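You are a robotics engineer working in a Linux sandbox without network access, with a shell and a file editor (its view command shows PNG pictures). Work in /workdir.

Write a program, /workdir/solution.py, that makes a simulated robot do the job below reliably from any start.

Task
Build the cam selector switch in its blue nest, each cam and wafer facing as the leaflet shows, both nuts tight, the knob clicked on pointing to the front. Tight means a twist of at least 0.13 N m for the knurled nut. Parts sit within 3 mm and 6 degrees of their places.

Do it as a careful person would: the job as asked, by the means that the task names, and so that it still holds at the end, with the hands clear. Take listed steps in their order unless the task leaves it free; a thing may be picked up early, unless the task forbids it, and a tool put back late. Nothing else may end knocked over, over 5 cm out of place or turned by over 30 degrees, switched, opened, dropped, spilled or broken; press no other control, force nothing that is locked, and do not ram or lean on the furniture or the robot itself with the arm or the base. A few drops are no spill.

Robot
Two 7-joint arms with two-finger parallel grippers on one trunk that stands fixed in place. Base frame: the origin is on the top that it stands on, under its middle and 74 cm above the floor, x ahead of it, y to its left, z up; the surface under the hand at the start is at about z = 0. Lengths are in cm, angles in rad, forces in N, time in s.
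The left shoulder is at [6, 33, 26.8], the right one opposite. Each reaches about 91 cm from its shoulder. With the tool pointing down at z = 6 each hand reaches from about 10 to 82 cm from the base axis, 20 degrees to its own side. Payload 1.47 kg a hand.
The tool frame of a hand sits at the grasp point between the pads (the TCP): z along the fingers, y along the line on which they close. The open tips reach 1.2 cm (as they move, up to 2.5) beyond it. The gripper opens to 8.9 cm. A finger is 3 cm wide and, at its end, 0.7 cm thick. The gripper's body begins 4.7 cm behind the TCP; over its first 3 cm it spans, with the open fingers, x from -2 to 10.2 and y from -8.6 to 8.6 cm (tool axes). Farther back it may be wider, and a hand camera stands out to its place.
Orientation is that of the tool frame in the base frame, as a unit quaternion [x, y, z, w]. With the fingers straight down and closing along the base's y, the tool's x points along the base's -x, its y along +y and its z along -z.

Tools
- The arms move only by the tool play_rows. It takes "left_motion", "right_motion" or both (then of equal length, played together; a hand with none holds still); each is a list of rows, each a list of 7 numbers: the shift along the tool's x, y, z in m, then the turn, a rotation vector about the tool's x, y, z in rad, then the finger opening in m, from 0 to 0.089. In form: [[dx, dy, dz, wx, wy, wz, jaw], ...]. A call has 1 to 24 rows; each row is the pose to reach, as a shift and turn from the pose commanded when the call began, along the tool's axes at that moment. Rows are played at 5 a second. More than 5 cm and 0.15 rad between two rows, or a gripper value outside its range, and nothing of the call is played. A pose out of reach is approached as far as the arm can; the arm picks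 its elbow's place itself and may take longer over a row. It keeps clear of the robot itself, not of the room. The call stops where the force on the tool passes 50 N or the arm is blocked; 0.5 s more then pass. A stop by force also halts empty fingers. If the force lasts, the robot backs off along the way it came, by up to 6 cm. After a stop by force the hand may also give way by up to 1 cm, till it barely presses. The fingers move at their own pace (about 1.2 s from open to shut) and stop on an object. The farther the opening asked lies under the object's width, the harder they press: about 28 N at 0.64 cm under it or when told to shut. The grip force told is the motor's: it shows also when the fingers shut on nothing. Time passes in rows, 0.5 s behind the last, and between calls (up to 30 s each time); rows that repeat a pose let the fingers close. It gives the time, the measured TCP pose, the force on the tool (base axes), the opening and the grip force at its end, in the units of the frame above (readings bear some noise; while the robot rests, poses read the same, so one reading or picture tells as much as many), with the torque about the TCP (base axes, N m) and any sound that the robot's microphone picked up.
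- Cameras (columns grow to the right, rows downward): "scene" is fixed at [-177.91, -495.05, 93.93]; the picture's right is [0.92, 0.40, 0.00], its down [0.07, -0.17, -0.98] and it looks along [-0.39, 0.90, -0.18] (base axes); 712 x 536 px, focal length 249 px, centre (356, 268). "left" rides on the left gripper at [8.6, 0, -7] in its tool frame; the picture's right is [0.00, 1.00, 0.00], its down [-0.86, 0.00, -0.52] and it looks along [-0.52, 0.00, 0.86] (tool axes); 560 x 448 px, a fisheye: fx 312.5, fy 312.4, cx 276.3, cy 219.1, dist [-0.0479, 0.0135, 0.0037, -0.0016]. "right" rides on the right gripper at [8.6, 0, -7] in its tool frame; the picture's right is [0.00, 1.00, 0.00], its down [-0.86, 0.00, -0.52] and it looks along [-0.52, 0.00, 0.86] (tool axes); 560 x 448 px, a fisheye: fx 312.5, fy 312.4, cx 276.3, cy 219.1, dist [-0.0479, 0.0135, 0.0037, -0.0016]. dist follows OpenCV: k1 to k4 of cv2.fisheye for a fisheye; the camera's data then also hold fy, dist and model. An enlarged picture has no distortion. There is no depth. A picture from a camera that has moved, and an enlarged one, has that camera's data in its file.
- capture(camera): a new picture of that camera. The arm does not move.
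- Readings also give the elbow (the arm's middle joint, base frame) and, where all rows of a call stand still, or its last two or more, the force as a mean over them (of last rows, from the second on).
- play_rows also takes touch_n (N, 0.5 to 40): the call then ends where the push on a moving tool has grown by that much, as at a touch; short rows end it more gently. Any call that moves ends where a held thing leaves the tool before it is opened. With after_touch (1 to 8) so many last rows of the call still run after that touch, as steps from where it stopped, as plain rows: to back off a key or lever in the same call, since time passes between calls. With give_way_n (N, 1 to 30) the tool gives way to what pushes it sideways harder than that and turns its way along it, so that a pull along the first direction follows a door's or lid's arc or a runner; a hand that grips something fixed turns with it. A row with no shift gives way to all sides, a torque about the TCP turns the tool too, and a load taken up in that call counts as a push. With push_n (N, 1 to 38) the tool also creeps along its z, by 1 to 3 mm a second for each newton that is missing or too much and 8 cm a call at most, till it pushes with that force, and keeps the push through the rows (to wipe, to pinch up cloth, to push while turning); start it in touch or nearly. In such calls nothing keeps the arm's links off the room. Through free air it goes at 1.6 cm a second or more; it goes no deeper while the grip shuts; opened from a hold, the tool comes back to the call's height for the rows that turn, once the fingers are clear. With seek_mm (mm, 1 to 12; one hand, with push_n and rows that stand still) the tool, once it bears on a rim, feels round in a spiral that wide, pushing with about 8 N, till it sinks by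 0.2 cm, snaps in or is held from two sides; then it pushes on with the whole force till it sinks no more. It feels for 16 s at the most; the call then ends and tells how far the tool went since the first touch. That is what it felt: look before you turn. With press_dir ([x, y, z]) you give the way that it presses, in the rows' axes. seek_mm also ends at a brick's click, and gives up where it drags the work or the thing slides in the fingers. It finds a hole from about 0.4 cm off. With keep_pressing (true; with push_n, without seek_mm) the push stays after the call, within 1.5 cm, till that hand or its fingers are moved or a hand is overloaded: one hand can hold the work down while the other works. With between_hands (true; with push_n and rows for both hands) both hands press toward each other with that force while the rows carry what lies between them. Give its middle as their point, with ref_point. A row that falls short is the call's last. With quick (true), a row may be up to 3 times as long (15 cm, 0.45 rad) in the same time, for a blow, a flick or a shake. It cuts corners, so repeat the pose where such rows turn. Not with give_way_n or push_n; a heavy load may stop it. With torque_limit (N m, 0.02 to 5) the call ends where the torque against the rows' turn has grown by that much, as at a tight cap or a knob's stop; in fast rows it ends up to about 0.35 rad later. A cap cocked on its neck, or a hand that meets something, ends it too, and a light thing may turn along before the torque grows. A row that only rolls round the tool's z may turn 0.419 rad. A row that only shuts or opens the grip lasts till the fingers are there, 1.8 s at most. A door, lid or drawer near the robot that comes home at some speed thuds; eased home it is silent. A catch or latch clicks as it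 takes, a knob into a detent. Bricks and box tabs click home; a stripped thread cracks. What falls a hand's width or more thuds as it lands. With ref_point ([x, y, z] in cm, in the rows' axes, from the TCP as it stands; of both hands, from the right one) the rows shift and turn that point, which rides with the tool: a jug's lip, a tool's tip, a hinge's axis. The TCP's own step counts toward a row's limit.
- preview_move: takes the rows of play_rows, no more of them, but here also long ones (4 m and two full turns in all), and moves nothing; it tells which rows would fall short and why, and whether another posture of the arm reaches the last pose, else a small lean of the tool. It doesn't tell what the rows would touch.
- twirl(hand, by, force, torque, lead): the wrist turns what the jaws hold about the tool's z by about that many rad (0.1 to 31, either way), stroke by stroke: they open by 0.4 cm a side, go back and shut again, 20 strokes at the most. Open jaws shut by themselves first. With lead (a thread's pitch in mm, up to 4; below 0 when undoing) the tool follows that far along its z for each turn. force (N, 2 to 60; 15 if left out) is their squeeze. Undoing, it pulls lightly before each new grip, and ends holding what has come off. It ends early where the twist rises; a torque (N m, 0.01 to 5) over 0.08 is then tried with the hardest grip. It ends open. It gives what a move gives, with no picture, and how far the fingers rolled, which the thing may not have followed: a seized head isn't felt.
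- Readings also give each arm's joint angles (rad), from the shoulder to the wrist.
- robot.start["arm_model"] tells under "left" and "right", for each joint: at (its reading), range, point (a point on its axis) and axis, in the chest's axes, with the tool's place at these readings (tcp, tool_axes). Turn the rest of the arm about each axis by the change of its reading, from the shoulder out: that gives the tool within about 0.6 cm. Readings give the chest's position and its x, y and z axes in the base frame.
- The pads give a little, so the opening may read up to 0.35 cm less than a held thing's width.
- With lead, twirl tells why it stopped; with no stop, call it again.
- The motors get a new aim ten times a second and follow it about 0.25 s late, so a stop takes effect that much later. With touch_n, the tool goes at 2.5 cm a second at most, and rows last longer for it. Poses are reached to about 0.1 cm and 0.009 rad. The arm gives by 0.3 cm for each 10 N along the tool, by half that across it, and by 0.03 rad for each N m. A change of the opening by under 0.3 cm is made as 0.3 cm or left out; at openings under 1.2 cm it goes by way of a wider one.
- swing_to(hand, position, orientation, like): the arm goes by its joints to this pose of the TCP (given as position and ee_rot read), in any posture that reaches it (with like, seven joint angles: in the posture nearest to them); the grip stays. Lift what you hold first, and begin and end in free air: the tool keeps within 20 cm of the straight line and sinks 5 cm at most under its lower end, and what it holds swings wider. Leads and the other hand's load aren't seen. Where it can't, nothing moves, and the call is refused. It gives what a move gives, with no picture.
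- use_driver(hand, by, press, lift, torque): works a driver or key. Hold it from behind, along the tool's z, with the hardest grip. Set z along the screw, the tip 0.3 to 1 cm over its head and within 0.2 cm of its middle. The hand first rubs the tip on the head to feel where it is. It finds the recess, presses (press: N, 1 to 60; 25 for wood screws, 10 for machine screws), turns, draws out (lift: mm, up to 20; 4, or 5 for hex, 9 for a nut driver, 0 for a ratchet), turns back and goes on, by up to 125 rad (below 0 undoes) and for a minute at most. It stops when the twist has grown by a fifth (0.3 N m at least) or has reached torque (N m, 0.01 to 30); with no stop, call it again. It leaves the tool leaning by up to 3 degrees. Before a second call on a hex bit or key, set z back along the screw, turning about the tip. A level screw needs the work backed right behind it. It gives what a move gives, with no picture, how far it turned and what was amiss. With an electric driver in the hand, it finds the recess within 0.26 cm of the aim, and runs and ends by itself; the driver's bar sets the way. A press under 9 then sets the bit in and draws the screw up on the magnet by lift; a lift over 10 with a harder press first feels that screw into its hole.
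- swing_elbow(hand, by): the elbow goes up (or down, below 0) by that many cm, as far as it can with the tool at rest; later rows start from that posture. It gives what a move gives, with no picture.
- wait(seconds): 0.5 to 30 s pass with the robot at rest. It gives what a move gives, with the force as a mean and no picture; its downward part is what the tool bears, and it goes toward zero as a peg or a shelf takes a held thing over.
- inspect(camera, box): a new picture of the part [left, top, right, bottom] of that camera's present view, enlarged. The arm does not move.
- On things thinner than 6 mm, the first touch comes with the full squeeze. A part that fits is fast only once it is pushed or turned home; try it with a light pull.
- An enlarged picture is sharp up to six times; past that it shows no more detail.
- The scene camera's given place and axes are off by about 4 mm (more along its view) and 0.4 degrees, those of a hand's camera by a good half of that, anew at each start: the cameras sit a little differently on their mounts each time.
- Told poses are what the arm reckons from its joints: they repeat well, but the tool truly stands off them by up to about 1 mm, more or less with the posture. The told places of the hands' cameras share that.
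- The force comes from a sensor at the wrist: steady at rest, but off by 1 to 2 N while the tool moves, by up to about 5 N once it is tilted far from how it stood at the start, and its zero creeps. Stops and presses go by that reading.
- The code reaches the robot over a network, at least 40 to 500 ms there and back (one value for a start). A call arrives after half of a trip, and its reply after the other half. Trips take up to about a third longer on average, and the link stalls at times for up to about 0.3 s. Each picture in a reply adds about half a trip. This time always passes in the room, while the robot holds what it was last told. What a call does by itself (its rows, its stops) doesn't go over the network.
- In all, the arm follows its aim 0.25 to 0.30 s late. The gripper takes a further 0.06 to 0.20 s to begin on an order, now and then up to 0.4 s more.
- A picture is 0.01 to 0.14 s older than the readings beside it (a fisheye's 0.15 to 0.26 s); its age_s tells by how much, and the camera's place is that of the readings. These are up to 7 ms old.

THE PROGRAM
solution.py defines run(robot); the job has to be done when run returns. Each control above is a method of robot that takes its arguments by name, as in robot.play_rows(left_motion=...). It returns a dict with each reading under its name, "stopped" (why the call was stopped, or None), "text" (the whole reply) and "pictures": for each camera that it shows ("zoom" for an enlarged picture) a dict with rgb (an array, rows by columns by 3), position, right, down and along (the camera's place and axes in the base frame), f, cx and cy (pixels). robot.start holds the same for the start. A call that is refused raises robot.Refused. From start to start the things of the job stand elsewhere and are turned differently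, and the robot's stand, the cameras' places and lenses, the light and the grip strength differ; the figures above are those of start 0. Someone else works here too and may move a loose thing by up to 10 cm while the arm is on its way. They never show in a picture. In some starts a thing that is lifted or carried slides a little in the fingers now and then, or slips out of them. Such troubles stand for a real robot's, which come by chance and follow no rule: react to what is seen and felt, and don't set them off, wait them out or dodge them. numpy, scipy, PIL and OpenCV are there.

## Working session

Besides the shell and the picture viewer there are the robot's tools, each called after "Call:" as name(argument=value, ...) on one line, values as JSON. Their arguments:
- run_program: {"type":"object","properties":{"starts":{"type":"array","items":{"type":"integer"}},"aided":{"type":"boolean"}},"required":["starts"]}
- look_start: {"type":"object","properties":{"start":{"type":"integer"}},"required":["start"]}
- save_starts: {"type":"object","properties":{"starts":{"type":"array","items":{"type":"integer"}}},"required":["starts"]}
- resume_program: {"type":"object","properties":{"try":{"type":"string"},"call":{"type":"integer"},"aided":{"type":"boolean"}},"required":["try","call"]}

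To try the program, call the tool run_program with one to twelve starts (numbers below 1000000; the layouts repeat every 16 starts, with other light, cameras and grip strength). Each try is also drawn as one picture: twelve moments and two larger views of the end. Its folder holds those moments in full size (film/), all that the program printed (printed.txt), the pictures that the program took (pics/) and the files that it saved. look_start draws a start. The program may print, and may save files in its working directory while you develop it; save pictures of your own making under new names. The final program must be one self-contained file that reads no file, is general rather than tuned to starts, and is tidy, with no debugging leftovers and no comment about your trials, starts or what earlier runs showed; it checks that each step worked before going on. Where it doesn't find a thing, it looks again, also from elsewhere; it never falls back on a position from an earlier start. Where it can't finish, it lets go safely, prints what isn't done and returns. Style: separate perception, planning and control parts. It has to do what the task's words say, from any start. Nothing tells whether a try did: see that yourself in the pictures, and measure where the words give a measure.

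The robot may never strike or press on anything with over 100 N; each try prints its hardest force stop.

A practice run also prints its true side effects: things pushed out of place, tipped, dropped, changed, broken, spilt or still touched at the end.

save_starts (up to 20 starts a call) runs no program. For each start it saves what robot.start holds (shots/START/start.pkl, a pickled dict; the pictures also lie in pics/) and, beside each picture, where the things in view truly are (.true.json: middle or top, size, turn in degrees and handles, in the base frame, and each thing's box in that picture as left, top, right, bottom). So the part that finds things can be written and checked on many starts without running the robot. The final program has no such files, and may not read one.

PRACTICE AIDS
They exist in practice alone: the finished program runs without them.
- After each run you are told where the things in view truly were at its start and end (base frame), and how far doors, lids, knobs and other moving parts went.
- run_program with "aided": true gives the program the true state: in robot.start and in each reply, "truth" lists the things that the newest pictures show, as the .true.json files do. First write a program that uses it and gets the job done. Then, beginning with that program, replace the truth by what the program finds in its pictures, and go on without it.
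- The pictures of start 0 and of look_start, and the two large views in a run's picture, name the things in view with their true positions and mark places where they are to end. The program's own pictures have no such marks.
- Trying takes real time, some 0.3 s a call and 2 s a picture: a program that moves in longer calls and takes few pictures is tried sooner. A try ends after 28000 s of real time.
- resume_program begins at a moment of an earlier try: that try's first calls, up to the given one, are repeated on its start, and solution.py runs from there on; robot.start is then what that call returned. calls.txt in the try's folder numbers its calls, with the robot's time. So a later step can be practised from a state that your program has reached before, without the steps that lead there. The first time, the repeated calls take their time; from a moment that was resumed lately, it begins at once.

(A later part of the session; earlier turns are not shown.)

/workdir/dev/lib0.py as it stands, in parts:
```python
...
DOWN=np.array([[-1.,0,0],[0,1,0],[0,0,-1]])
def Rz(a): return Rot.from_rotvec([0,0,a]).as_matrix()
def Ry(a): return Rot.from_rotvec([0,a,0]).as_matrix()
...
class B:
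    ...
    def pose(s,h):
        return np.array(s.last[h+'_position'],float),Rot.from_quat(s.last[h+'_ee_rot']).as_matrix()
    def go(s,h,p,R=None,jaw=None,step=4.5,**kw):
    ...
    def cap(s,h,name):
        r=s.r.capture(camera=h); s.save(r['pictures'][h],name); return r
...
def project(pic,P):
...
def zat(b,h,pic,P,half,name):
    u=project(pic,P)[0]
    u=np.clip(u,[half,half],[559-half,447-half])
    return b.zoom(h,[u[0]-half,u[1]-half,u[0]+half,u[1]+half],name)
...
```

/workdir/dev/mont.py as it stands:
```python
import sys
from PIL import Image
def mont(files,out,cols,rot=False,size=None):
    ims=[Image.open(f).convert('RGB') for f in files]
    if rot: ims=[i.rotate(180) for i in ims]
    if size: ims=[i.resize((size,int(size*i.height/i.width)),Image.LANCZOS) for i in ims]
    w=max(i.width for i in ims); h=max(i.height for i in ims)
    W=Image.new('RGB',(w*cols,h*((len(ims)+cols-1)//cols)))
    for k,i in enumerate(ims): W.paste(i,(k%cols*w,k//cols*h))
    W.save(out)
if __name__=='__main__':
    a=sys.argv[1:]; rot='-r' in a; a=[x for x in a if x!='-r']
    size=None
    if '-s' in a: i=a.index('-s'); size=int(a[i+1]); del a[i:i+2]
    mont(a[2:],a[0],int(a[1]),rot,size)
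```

View /tmp/m1.png

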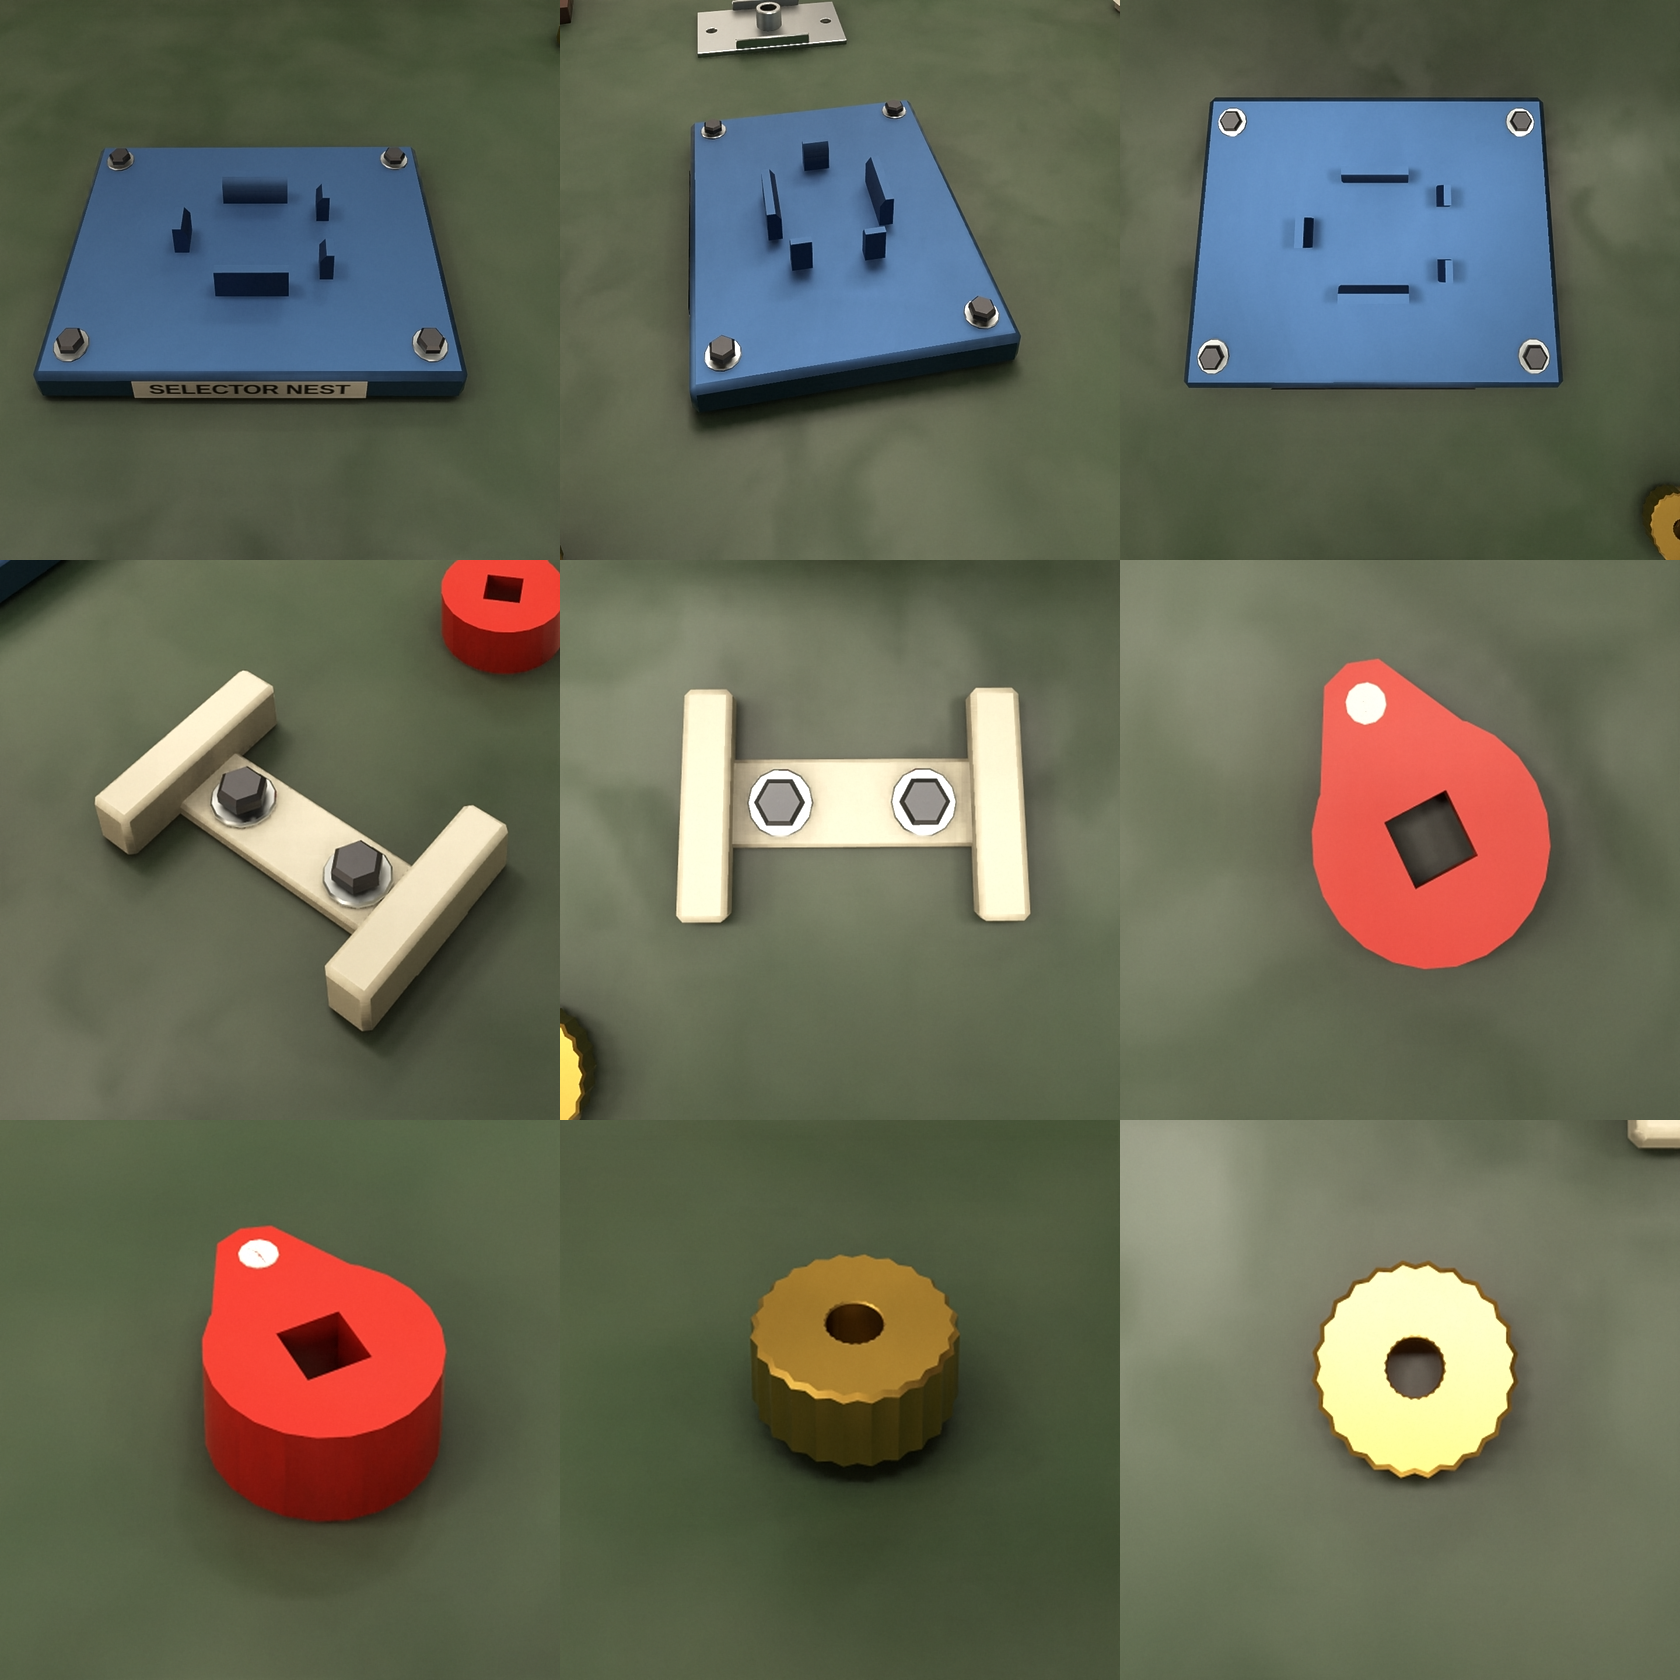

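View /tmp/m2.png

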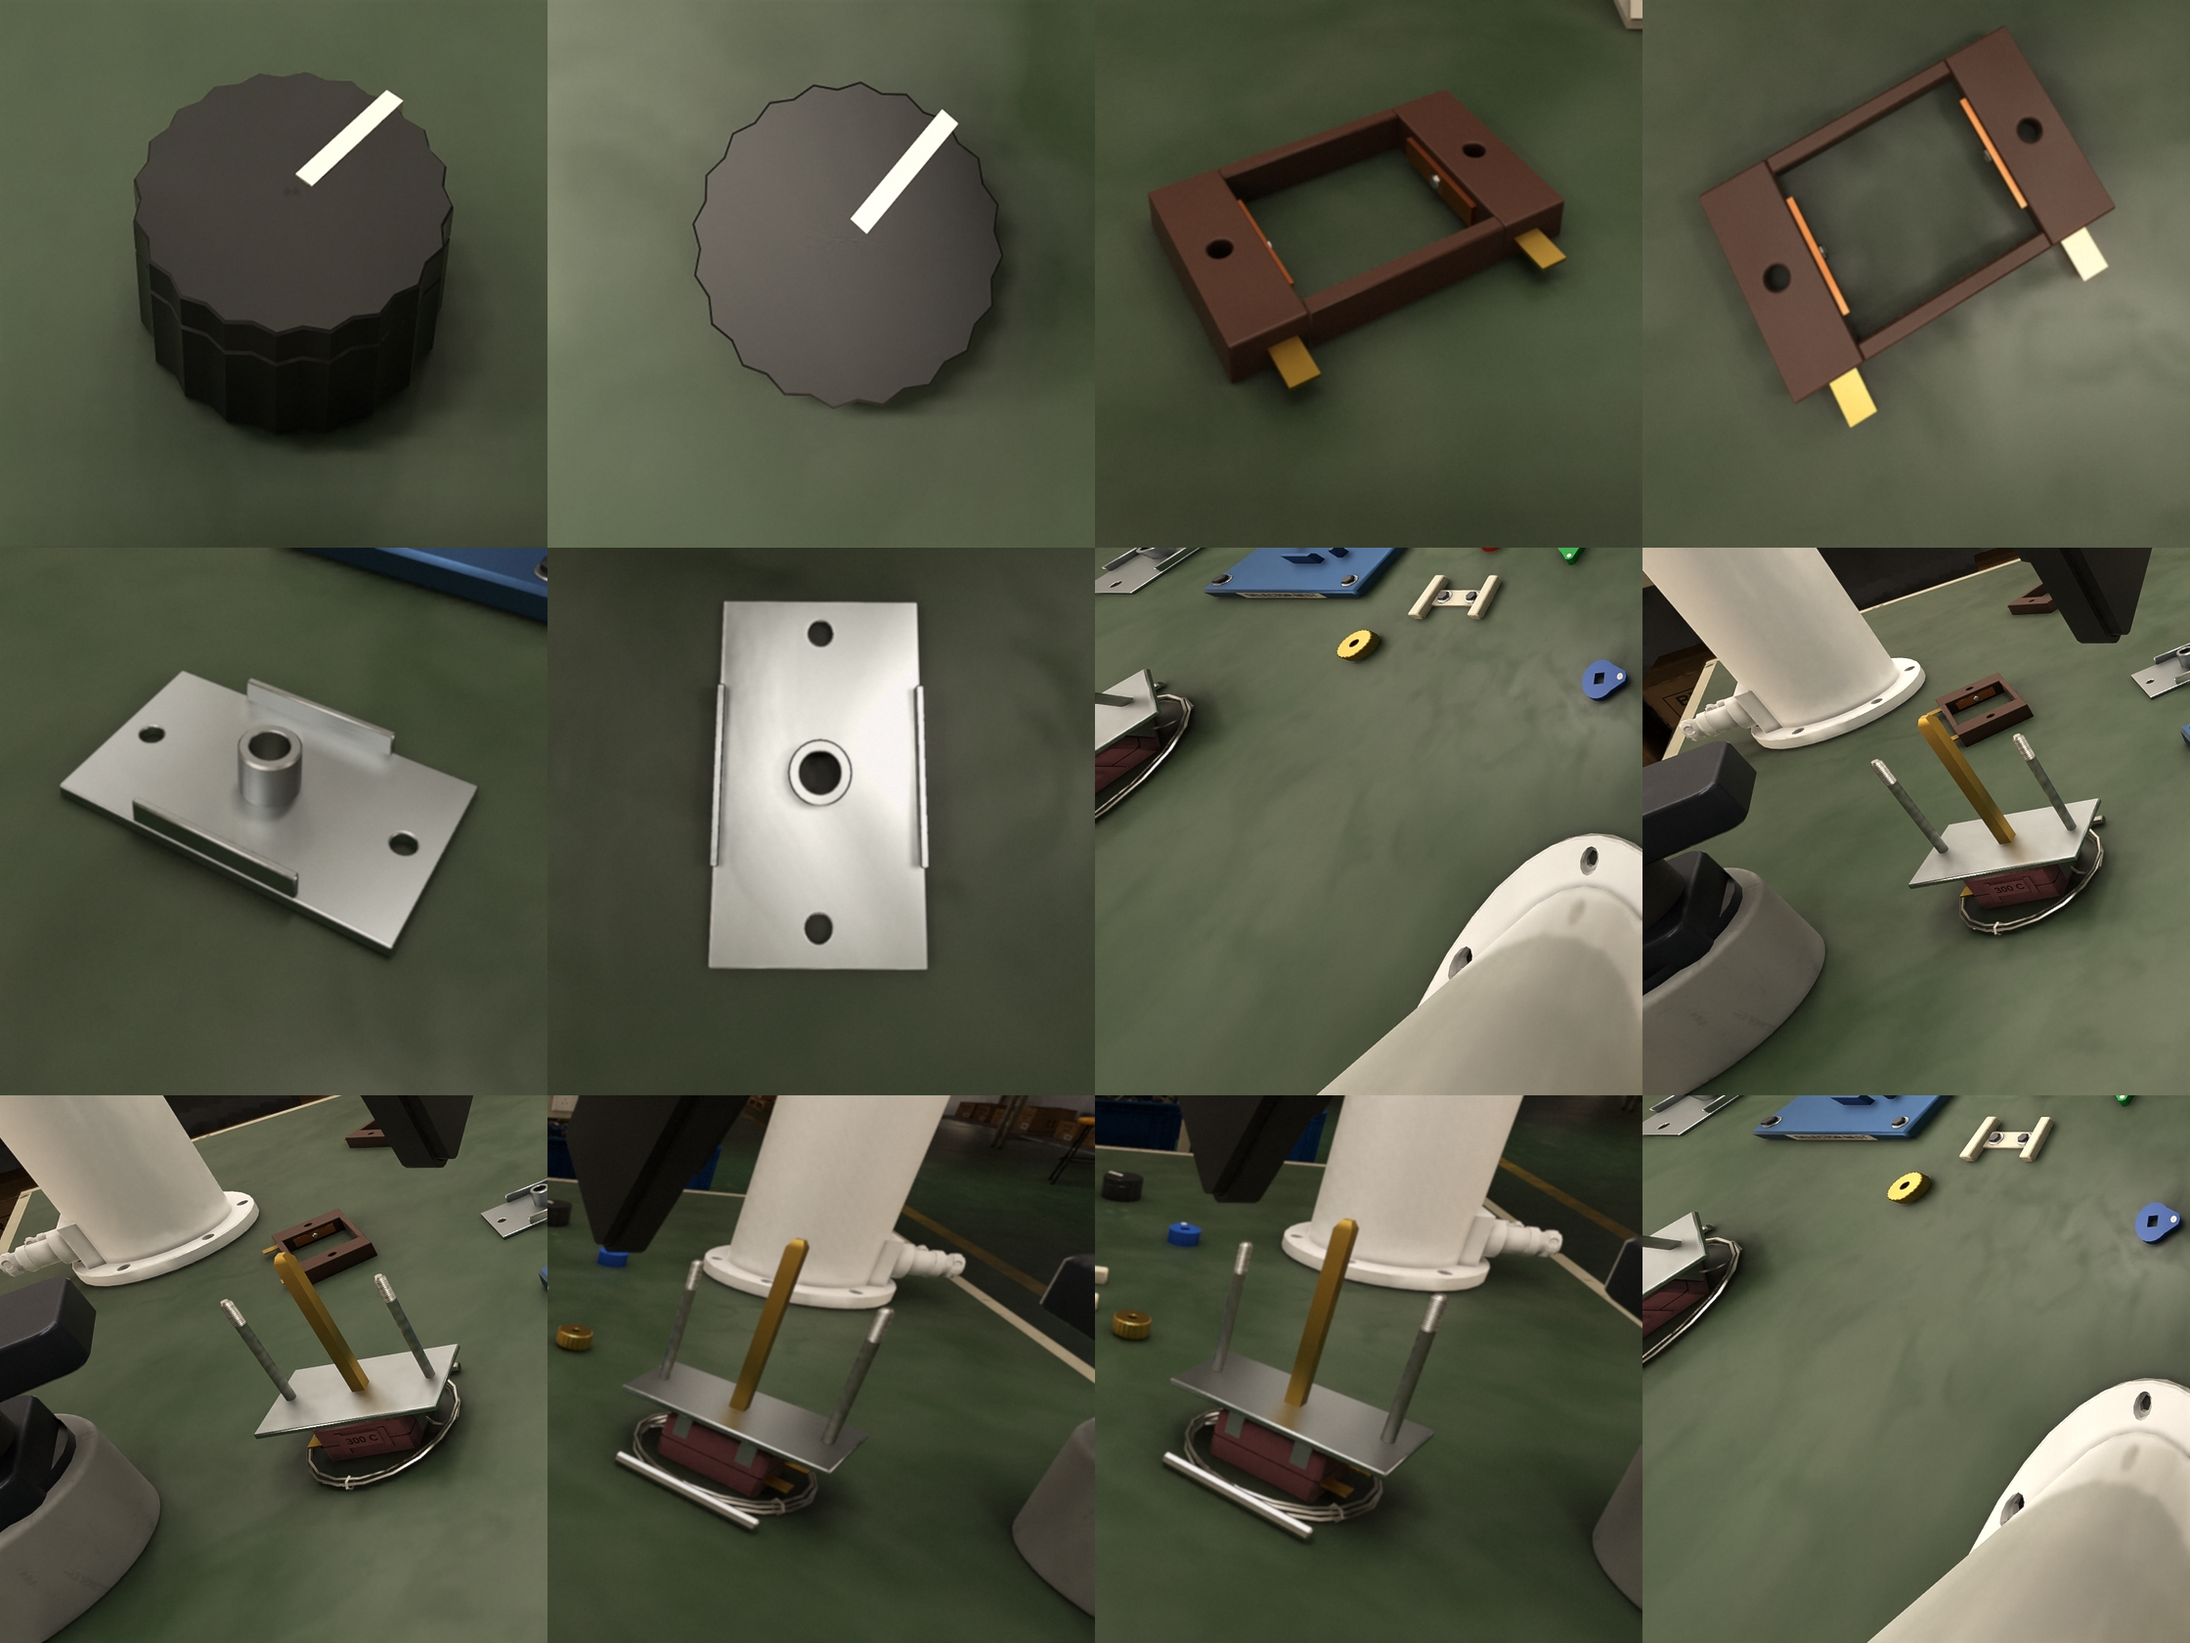

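```bash
cd /workdir; cat dev/lib0.py > solution.py; cat >> solution.py <<'E'
def prev(b,h,p,R):
    p0,R0=b.pose(h)
    d=R0.T@(np.array(p)-p0); w=Rot.from_matrix(R0.T@R).as_rotvec()
    r=b.r.preview_move(**{h+'_motion':[list(d/100)+list(w)+[0.04]]})
    print('PREVIEW',h,p,{k:v for k,v in r.items() if k not in('truth',)})
def run(robot):
    b=B(robot); d=np.radians
    prev(b,'right',[15.1,-32.4,2.5],DOWN)
    prev(b,'right',[15.1,-32.4,2.5],Rz(3.1)@DOWN)
    prev(b,'right',[19.3,-32.1,2.5],Rz(3.1)@DOWN)
    prev(b,'right',[30,-4,10],Rz(-1.57)@DOWN)
    prev(b,'right',[30,-4,10],Rz(1.57)@DOWN)
    prev(b,'right',[30,-4,10],Rz(3.1)@DOWN)
    b.go('left',[36,12,22],DOWN)
    b.go('left',[36,12,22],Rz(d(-90))@DOWN)
    # right camera looks along +y, level
    R=Rz(d(90))@Ry(-d(45))@DOWN
    b.go('right',[36,-19,30],Rz(d(90))@DOWN)
    b.go('right',np.array([36,-20,25])-R@np.array([8.6,0,-7]),R)
    print(b.last['text'])
    pic=b.cap('right','full')['pictures']['right']
    for jaw in [8.9,6,4.9,3,2.2,0]:
        b.go('left',[36,12,22],jaw=jaw)
        r=robot.wait(seconds=1.5); b.last=r
        print(jaw,r['left_finger_gap'],r['left_position'],r['left_grasp_force'])
        zat(b,'right',pic,[36,12,25],85,'fing%02d'%(jaw*10))
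    b.go('left',[36,12,22],DOWN,jaw=3)
    r=robot.wait(seconds=1.5); b.last=r
    print(r['left_position'])
    zat(b,'right',pic,[33,12,30],130,'fing_side')
    b.go('left',[36,12,36],DOWN,jaw=3)
    r=robot.swing_to(hand='left',position=[36,25,25],orientation=[0,1,0,0])
    print(r['text'])
E
```

```text
(no output)
```

Call:
run_program(starts=[0])

```text
start 0: the program ran to its end; ended at 40 s after 34 calls; force stops 0; side effects: none; picture: runs/005_start0/film.png
truly, at the start (base frame, cm): oven thermostat middle [14.8, -2.4, 5.1], turned -31.0 degrees; red switch cam middle [31.9, -17.7, 0.5], turned 26.0 degrees; contact wafer middle [15.1, 20.1, 0.5], turned -85.0 degrees; yellow switch cam middle [35.0, -32.6, 0.5], turned -46.0 degrees; contact wafer middle [41.6, 20.5, 0.5], turned -60.0 degrees; blue switch cam middle [19.3, -32.1, 0.5], turned -85.0 degrees; contact wafer middle [25.4, 42.2, 0.5], turned -139.0 degrees; green switch cam middle [30.4, -26.4, 0.5], turned -168.0 degrees; contact wafer middle [44.8, 40.4, 0.5], turned -109.0 degrees; selector front plate middle [29.9, 13.3, 0.7], turned 180.0 degrees; knurled nut middle [21.5, -13.0, 0.6], turned -128.0 degrees; knurled nut middle [44.2, -19.5, 0.6], turned -96.0 degrees; selector knob middle [25.1, -43.4, 1.0], turned 48.0 degrees; selector switch leaflet middle [60.2, -8.8, 13.3], turned -90.0 degrees
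truly, at the end (base frame, cm): oven thermostat middle [14.8, -2.4, 5.1], turned -31.0 degrees; red switch cam middle [31.9, -17.7, 0.5], turned 26.0 degrees; contact wafer middle [15.1, 20.1, 0.5], turned -85.0 degrees; yellow switch cam middle [35.0, -32.6, 0.5], turned -46.0 degrees; contact wafer middle [41.6, 20.5, 0.5], turned -60.0 degrees; blue switch cam middle [19.3, -32.1, 0.5], turned -85.0 degrees; contact wafer middle [25.4, 42.2, 0.5], turned -139.0 degrees; green switch cam middle [30.4, -26.4, 0.5], turned -168.0 degrees; contact wafer middle [44.8, 40.4, 0.5], turned -109.0 degrees; selector front plate middle [29.9, 13.3, 0.7], turned 180.0 degrees; knurled nut middle [21.5, -13.0, 0.6], turned -128.0 degrees; knurled nut middle [44.2, -19.5, 0.6], turned -96.0 degrees; selector knob middle [25.1, -43.4, 1.0], turned 48.0 degrees; selector switch leaflet middle [60.2, -8.8, 13.3], turned -90.0 degrees
t [30, -4, 10] {'stopped': None, 'text': 'every row is in reach', 'every row is in reach': '', 'pictures': {}}
PREVIEW right [30, -4, 10] {'stopped': None, 'text': 'every row is in reach', 'every row is in reach': '', 'pictures': {}}
PREVIEW right [30, -4, 10] {'stopped': None, 'text': 'right hand would fall short: row 1 (row 1: joint 2, 7 at its end (1 is at the shoulder); short by 12.2 cm and 1.274 rad; another posture of the arm reaches the last pose)', 'right hand would fall short': 'row 1 (row 1: joint 2, 7 at its end (1 is at the shoulder); short by 12.2 cm and 1.274 rad; another posture of the arm reaches the last pose)', 'pictures': {}}
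clock: 10.7
left_position: [36.03, 11.98, 21.96]
left_ee_rot: [0.707, 0.707, -0.001, -0.001]
left_force: [-0.2, 0.1, 0.2]
left_moment: [-0.01, -0.03, 0.0]
left_finger_gap: 8.87
left_grasp_force: 0.1
left_joint angles: [2.464, -1.67, -0.949, 2.264, -1.222, 2.107, -3.061]
left_elbow: [31.6, 48.11, 26.89]
right_position: [35.99, -14.39, 28.36]
right_ee_rot: [-0.696, 0.696, 0.125, 0.126]
right_force: [0.3, -0.3, 0.1]
right_moment: [0.05, 0.05, 0.02]
right_finger_gap: 8.87
right_grasp_force: 0.0
right_joint angles: [2.557, -2.018, -0.569, 2.309, -1.25, 2.238, -3.065]
right_elbow: [31.19, -46.29, 18.1]
right hand out of reach, approached as far as the arm can: row 3 (row 3: joint 2, 7 at its end (1 is at the shoulder); short by 0.4 cm and 0.035 rad)
right joints allow a turn about the tool's z of: [6.283, 0.0]
chest position: [0.01, 0.01, 26.79]
chest axes: [[1.0, 0.0, 0.0], [0.0, 1.0, 0.0], [0.0, 0.0, 1.0]]
8.9 8.87 [36.02, 11.98, 21.95] 0.0
6 6.0 [36.0, 11.99, 22.03] 0.1
4.9 4.88 [35.97, 12.06, 22.07] 0.0
3 2.99 [36.02, 11.98, 21.96] 0.0
2.2 2.19 [36.02, 11.98, 21.95] 0.0
0 0.0 [35.99, 11.99, 22.07] 22.8
[35.95, 12.0, 21.97]
clock: 40.1
left_position: [35.98, 24.99, 24.97]
left_ee_rot: [0.001, 1.0, 0.0, 0.001]
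left_force: [-0.2, 0.1, 0.4]
left_moment: [0.0, -0.03, -0.01]
left_finger_gap: 2.99
left_grasp_force: 0.1
left_joint angles: [1.991, -1.599, -0.845, 2.363, -1.028, 2.079, -1.796]
left_elbow: [21.6, 58.2, 29.52]
right_position: [35.98, -14.35, 28.36]
right_ee_rot: [0.696, -0.695, -0.125, -0.126]
right_force: [0.1, -0.2, -0.2]
right_moment: [0.03, 0.01, 0.01]
right_finger_gap: 8.87
right_grasp_force: 0.0
right_joint angles: [2.557, -2.016, -0.569, 2.309, -1.25, 2.238, -3.065]
right_elbow: [31.21, -46.28, 18.2]
chest position: [0.01, 0.01, 26.79]
chest axes: [[1.0, 0.0002, 0.0], [-0.0002, 1.0, 0.0], [0.0, 0.0, 1.0]]
```

```bash
cd /workdir/runs/005_start0; grep PREVIEW printed.txt | cut -c1-330; python3 ../../dev/mont.py /tmp/m1.png 4 -r full.png fing*.png
```

```text
PREVIEW right [15.1, -32.4, 2.5] {'stopped': None, 'text': "right hand would fall short: row 1 (row 1: the arm would meet the robot's body; short by 13.9 cm and 0.0 rad; no clear posture reaches the last pose from here)", 'right hand would fall short': "row 1 (row 1: the arm would meet the robot's body; short by 13.9 cm and 0.0 
PREVIEW right [15.1, -32.4, 2.5] {'stopped': None, 'text': 'right hand would fall short: row 1 (row 1: joint 2, 7 at its end (1 is at the shoulder); short by 19.6 cm and 1.536 rad; no clear posture reaches the last pose from here; it does with the tool turned by [-0.349, 0.384, 0.0] rad about the base axes)', 'right hand would f
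PREVIEW right [19.3, -32.1, 2.5] {'stopped': None, 'text': 'right hand would fall short: row 1 (row 1: joint 2, 7 at its end (1 is at the shoulder); short by 19.0 cm and 1.553 rad; another posture of the arm reaches the last pose)', 'right hand would fall short': 'row 1 (row 1: joint 2, 7 at its end (1 is at the shoulder); short
PREVIEW right [30, -4, 10] {'stopped': None, 'text': 'every row is in reach', 'every row is in reach': '', 'pictures': {}}
PREVIEW right [30, -4, 10] {'stopped': None, 'text': 'every row is in reach', 'every row is in reach': '', 'pictures': {}}
PREVIEW right [30, -4, 10] {'stopped': None, 'text': 'right hand would fall short: row 1 (row 1: joint 2, 7 at its end (1 is at the shoulder); short by 12.2 cm and 1.274 rad; another posture of the arm reaches the last pose)', 'right hand would fall short': 'row 1 (row 1: joint 2, 7 at its end (1 is at the shoulder); short by 12
```

View /tmp/m1.png

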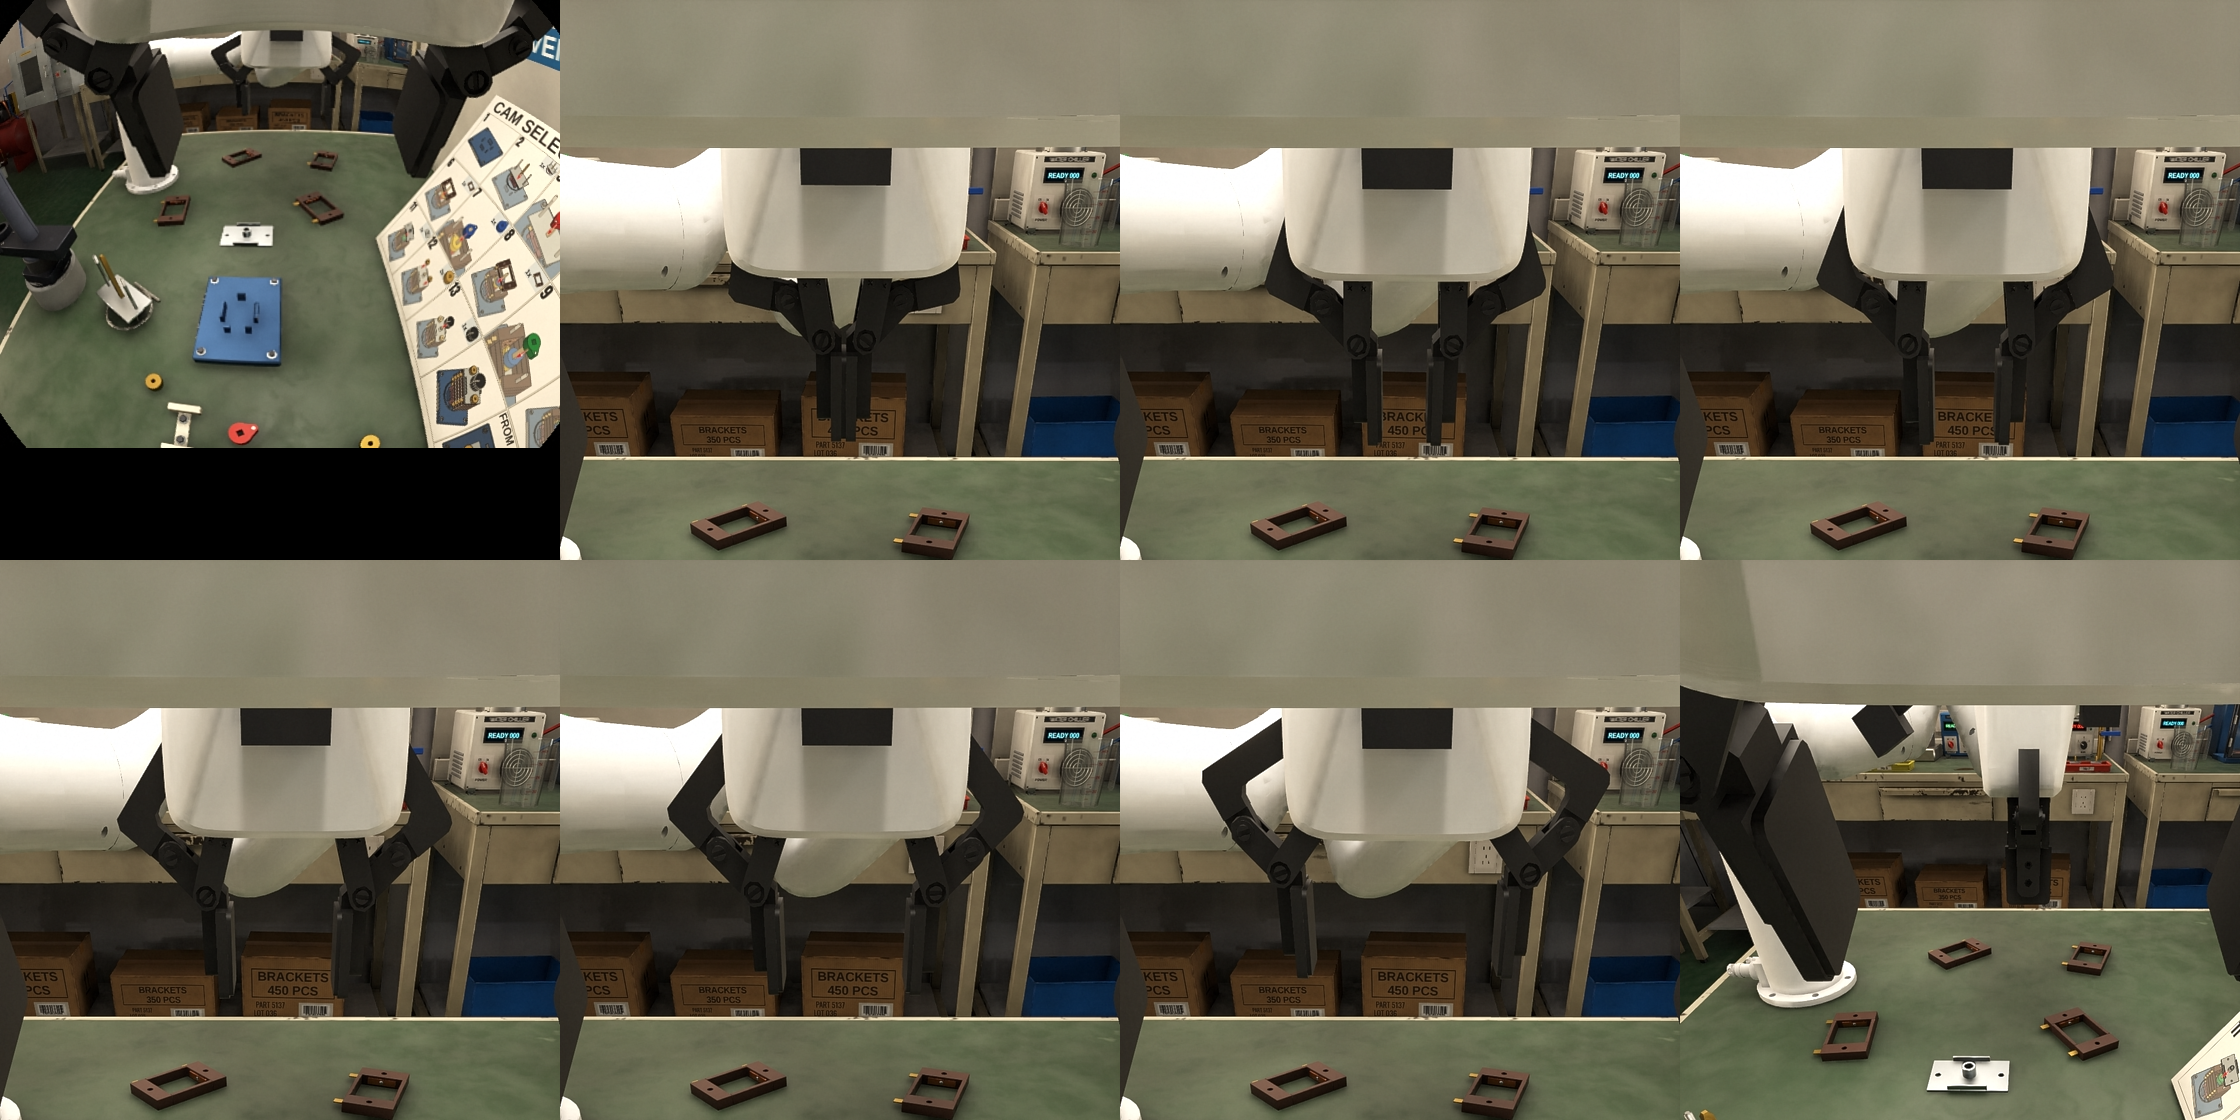

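```bash
cd /workdir; cat > dev/rect.py <<'E'
import sys; sys.path.insert(0,'/workdir/dev')
from lib0 import *
def load(f): return pickle.load(open(f,'rb'))
def rect(pic,O,U,V,w,h,s,gain=1.0,grid=1.0):
    """plane through O, picture right=U, picture up=V; w,h cm; s px/cm"""
    O,U,V=map(lambda a:np.array(a,float),(O,U,V))
    u=(np.arange(int(w*s))-int(w*s)/2)/s; v=-(np.arange(int(h*s))-int(h*s)/2)/s
    uu,vv=np.meshgrid(u,v)
    P=O+uu[...,None]*U+vv[...,None]*V
    q=project(pic,P.reshape(-1,3)).reshape(*uu.shape,2).astype(np.float32)
    im=cv2.remap(np.ascontiguousarray(pic['rgb'][:,:,::-1]),q[...,0],q[...,1],cv2.INTER_CUBIC)
    im=(255*(im/255.)**gain).astype(np.uint8)
    if grid:
        ov=im.copy()
        for k in np.arange(-int(w/2/grid),int(w/2/grid)+1)*grid:
            x=int(round(k*s+int(w*s)/2)); cv2.line(ov,(x,0),(x,im.shape[0]),(0,255,255) if k==0 else (255,255,0),1); cv2.putText(im,'%g'%round(k,2),(x+2,12),0,0.4,(0,0,255))
        for k in np.arange(-int(h/2/grid),int(h/2/grid)+1)*grid:
            y=int(round(-k*s+int(h*s)/2)); cv2.line(ov,(0,y),(im.shape[1],y),(0,255,255) if k==0 else (255,255,0),1); cv2.putText(im,'%g'%round(k,2),(2,y-2),0,0.4,(0,0,255))
        im=cv2.addWeighted(im,0.65,ov,0.35,0)
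    return im
E
cat > /tmp/c.py <<'E'
import sys; sys.path.insert(0,'/workdir/dev')
from rect import *
ims=[rect(load(f'runs/005_start0/fing{j}.pkl'),[36,10.6,22],[1,0,0],[0,0,1],12,12,50,0.5) for j in['00','22','30','49','60','89']]
cv2.imwrite('/tmp/m1.png',np.vstack([np.hstack(ims[:3]),np.hstack(ims[3:])]))
E
python3 /tmp/c.py
```

```text
(no output)
```

View /tmp/m1.png

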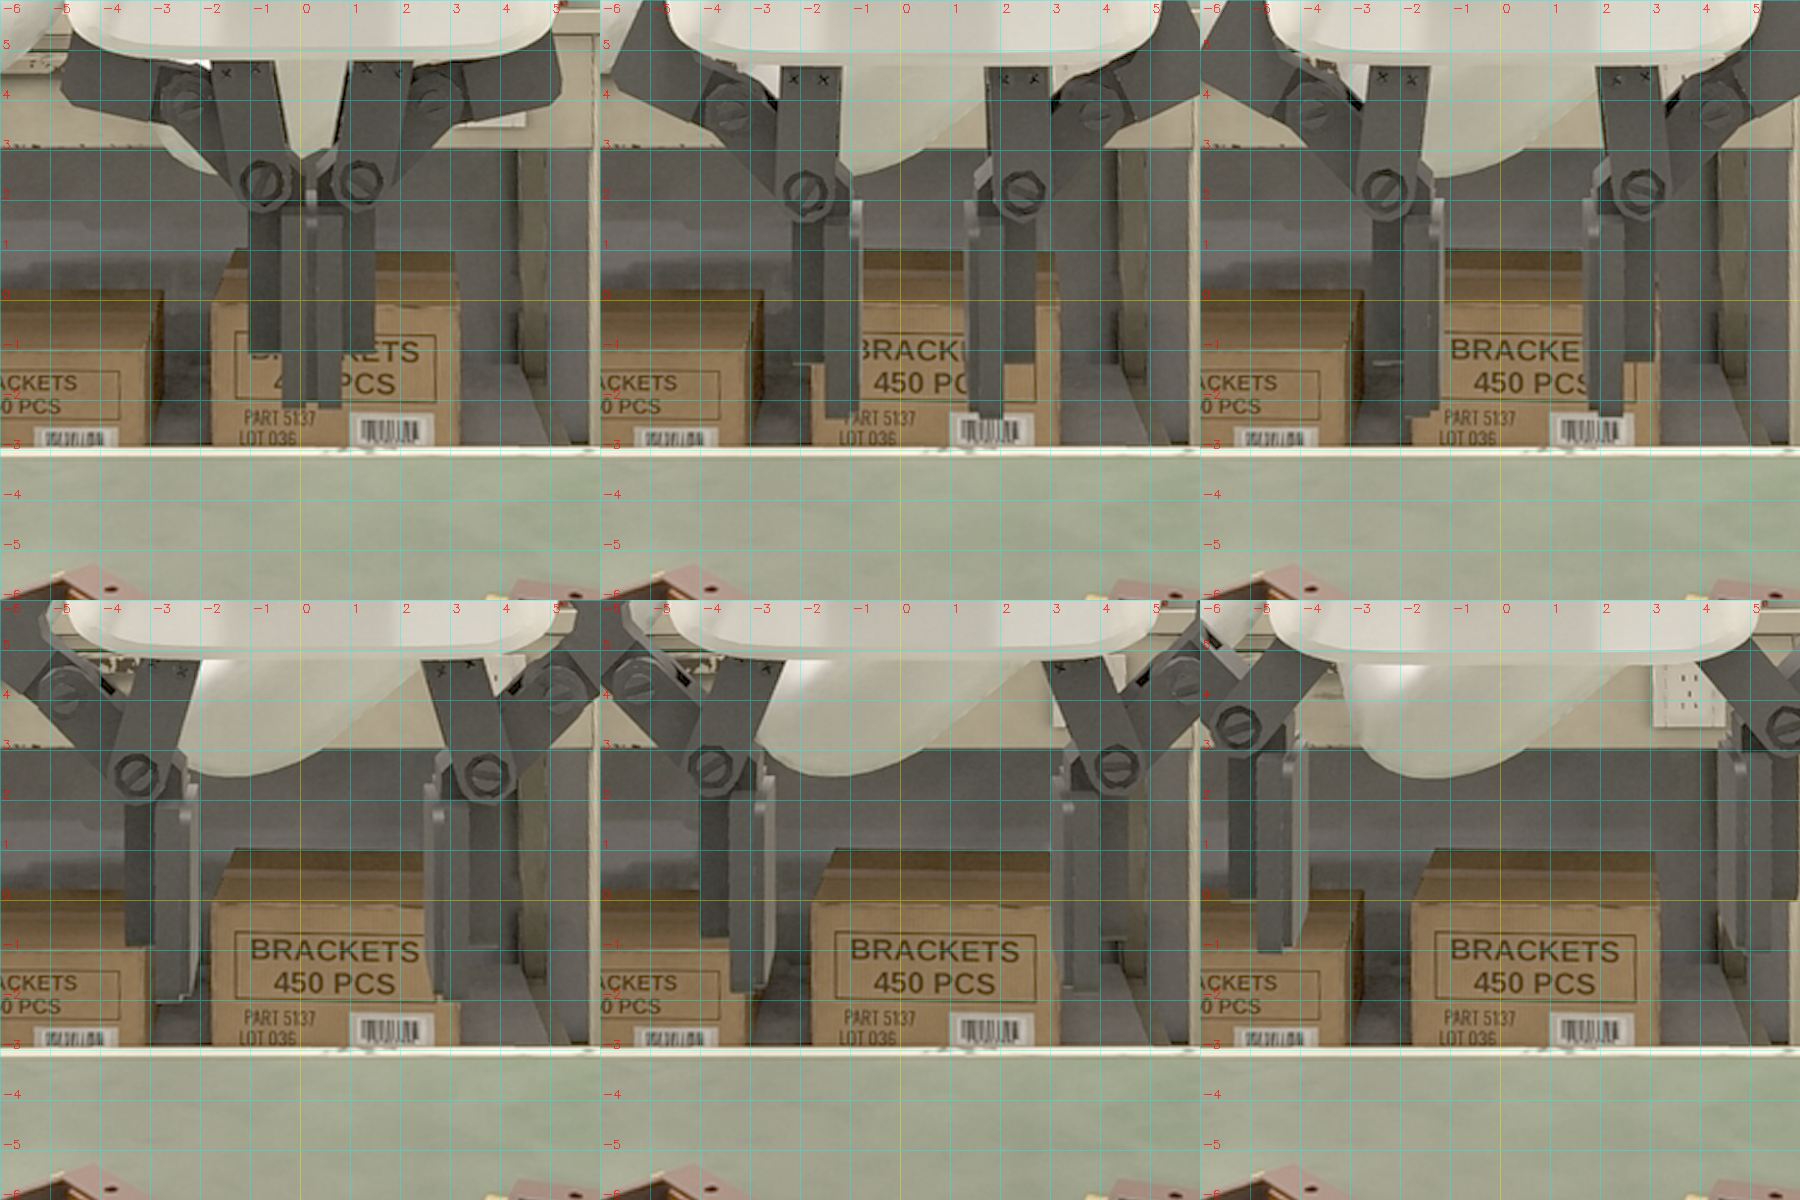

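```bash
cd /workdir; cat > /tmp/c.py <<'E'
import sys; sys.path.insert(0,'/workdir/dev')
from rect import *
def top(f,c,z,yaw,w,s,grid=0.5):
    a=np.radians(yaw); return rect(load(f'runs/004_start0/{f}.pkl'),[c[0],c[1],z],[np.cos(a),np.sin(a),0],[-np.sin(a),np.cos(a),0],w,w,s,0.8,grid)
ims=[top('cam_top',[31.9,-17.7],1.1,26,4,175,0.25),top('nut_top',[21.5,-13],1.1,0,4,175,0.25),top('knob_top',[25.1,-43.4],2.0,48,4,175,0.25),
top('wafer_top',[41.6,20.5],1.1,-60,10,70),top('plate_top',[29.9,13.3],0.3,180,10,70),top('nest_top',[31.8,-3.5],1.2,-90,17.5,40,1)]
cv2.imwrite('/tmp/m1.png',np.vstack([np.hstack(ims[:3]),np.hstack(ims[3:])]))
E
python3 /tmp/c.py
```

```text
(no output)
```

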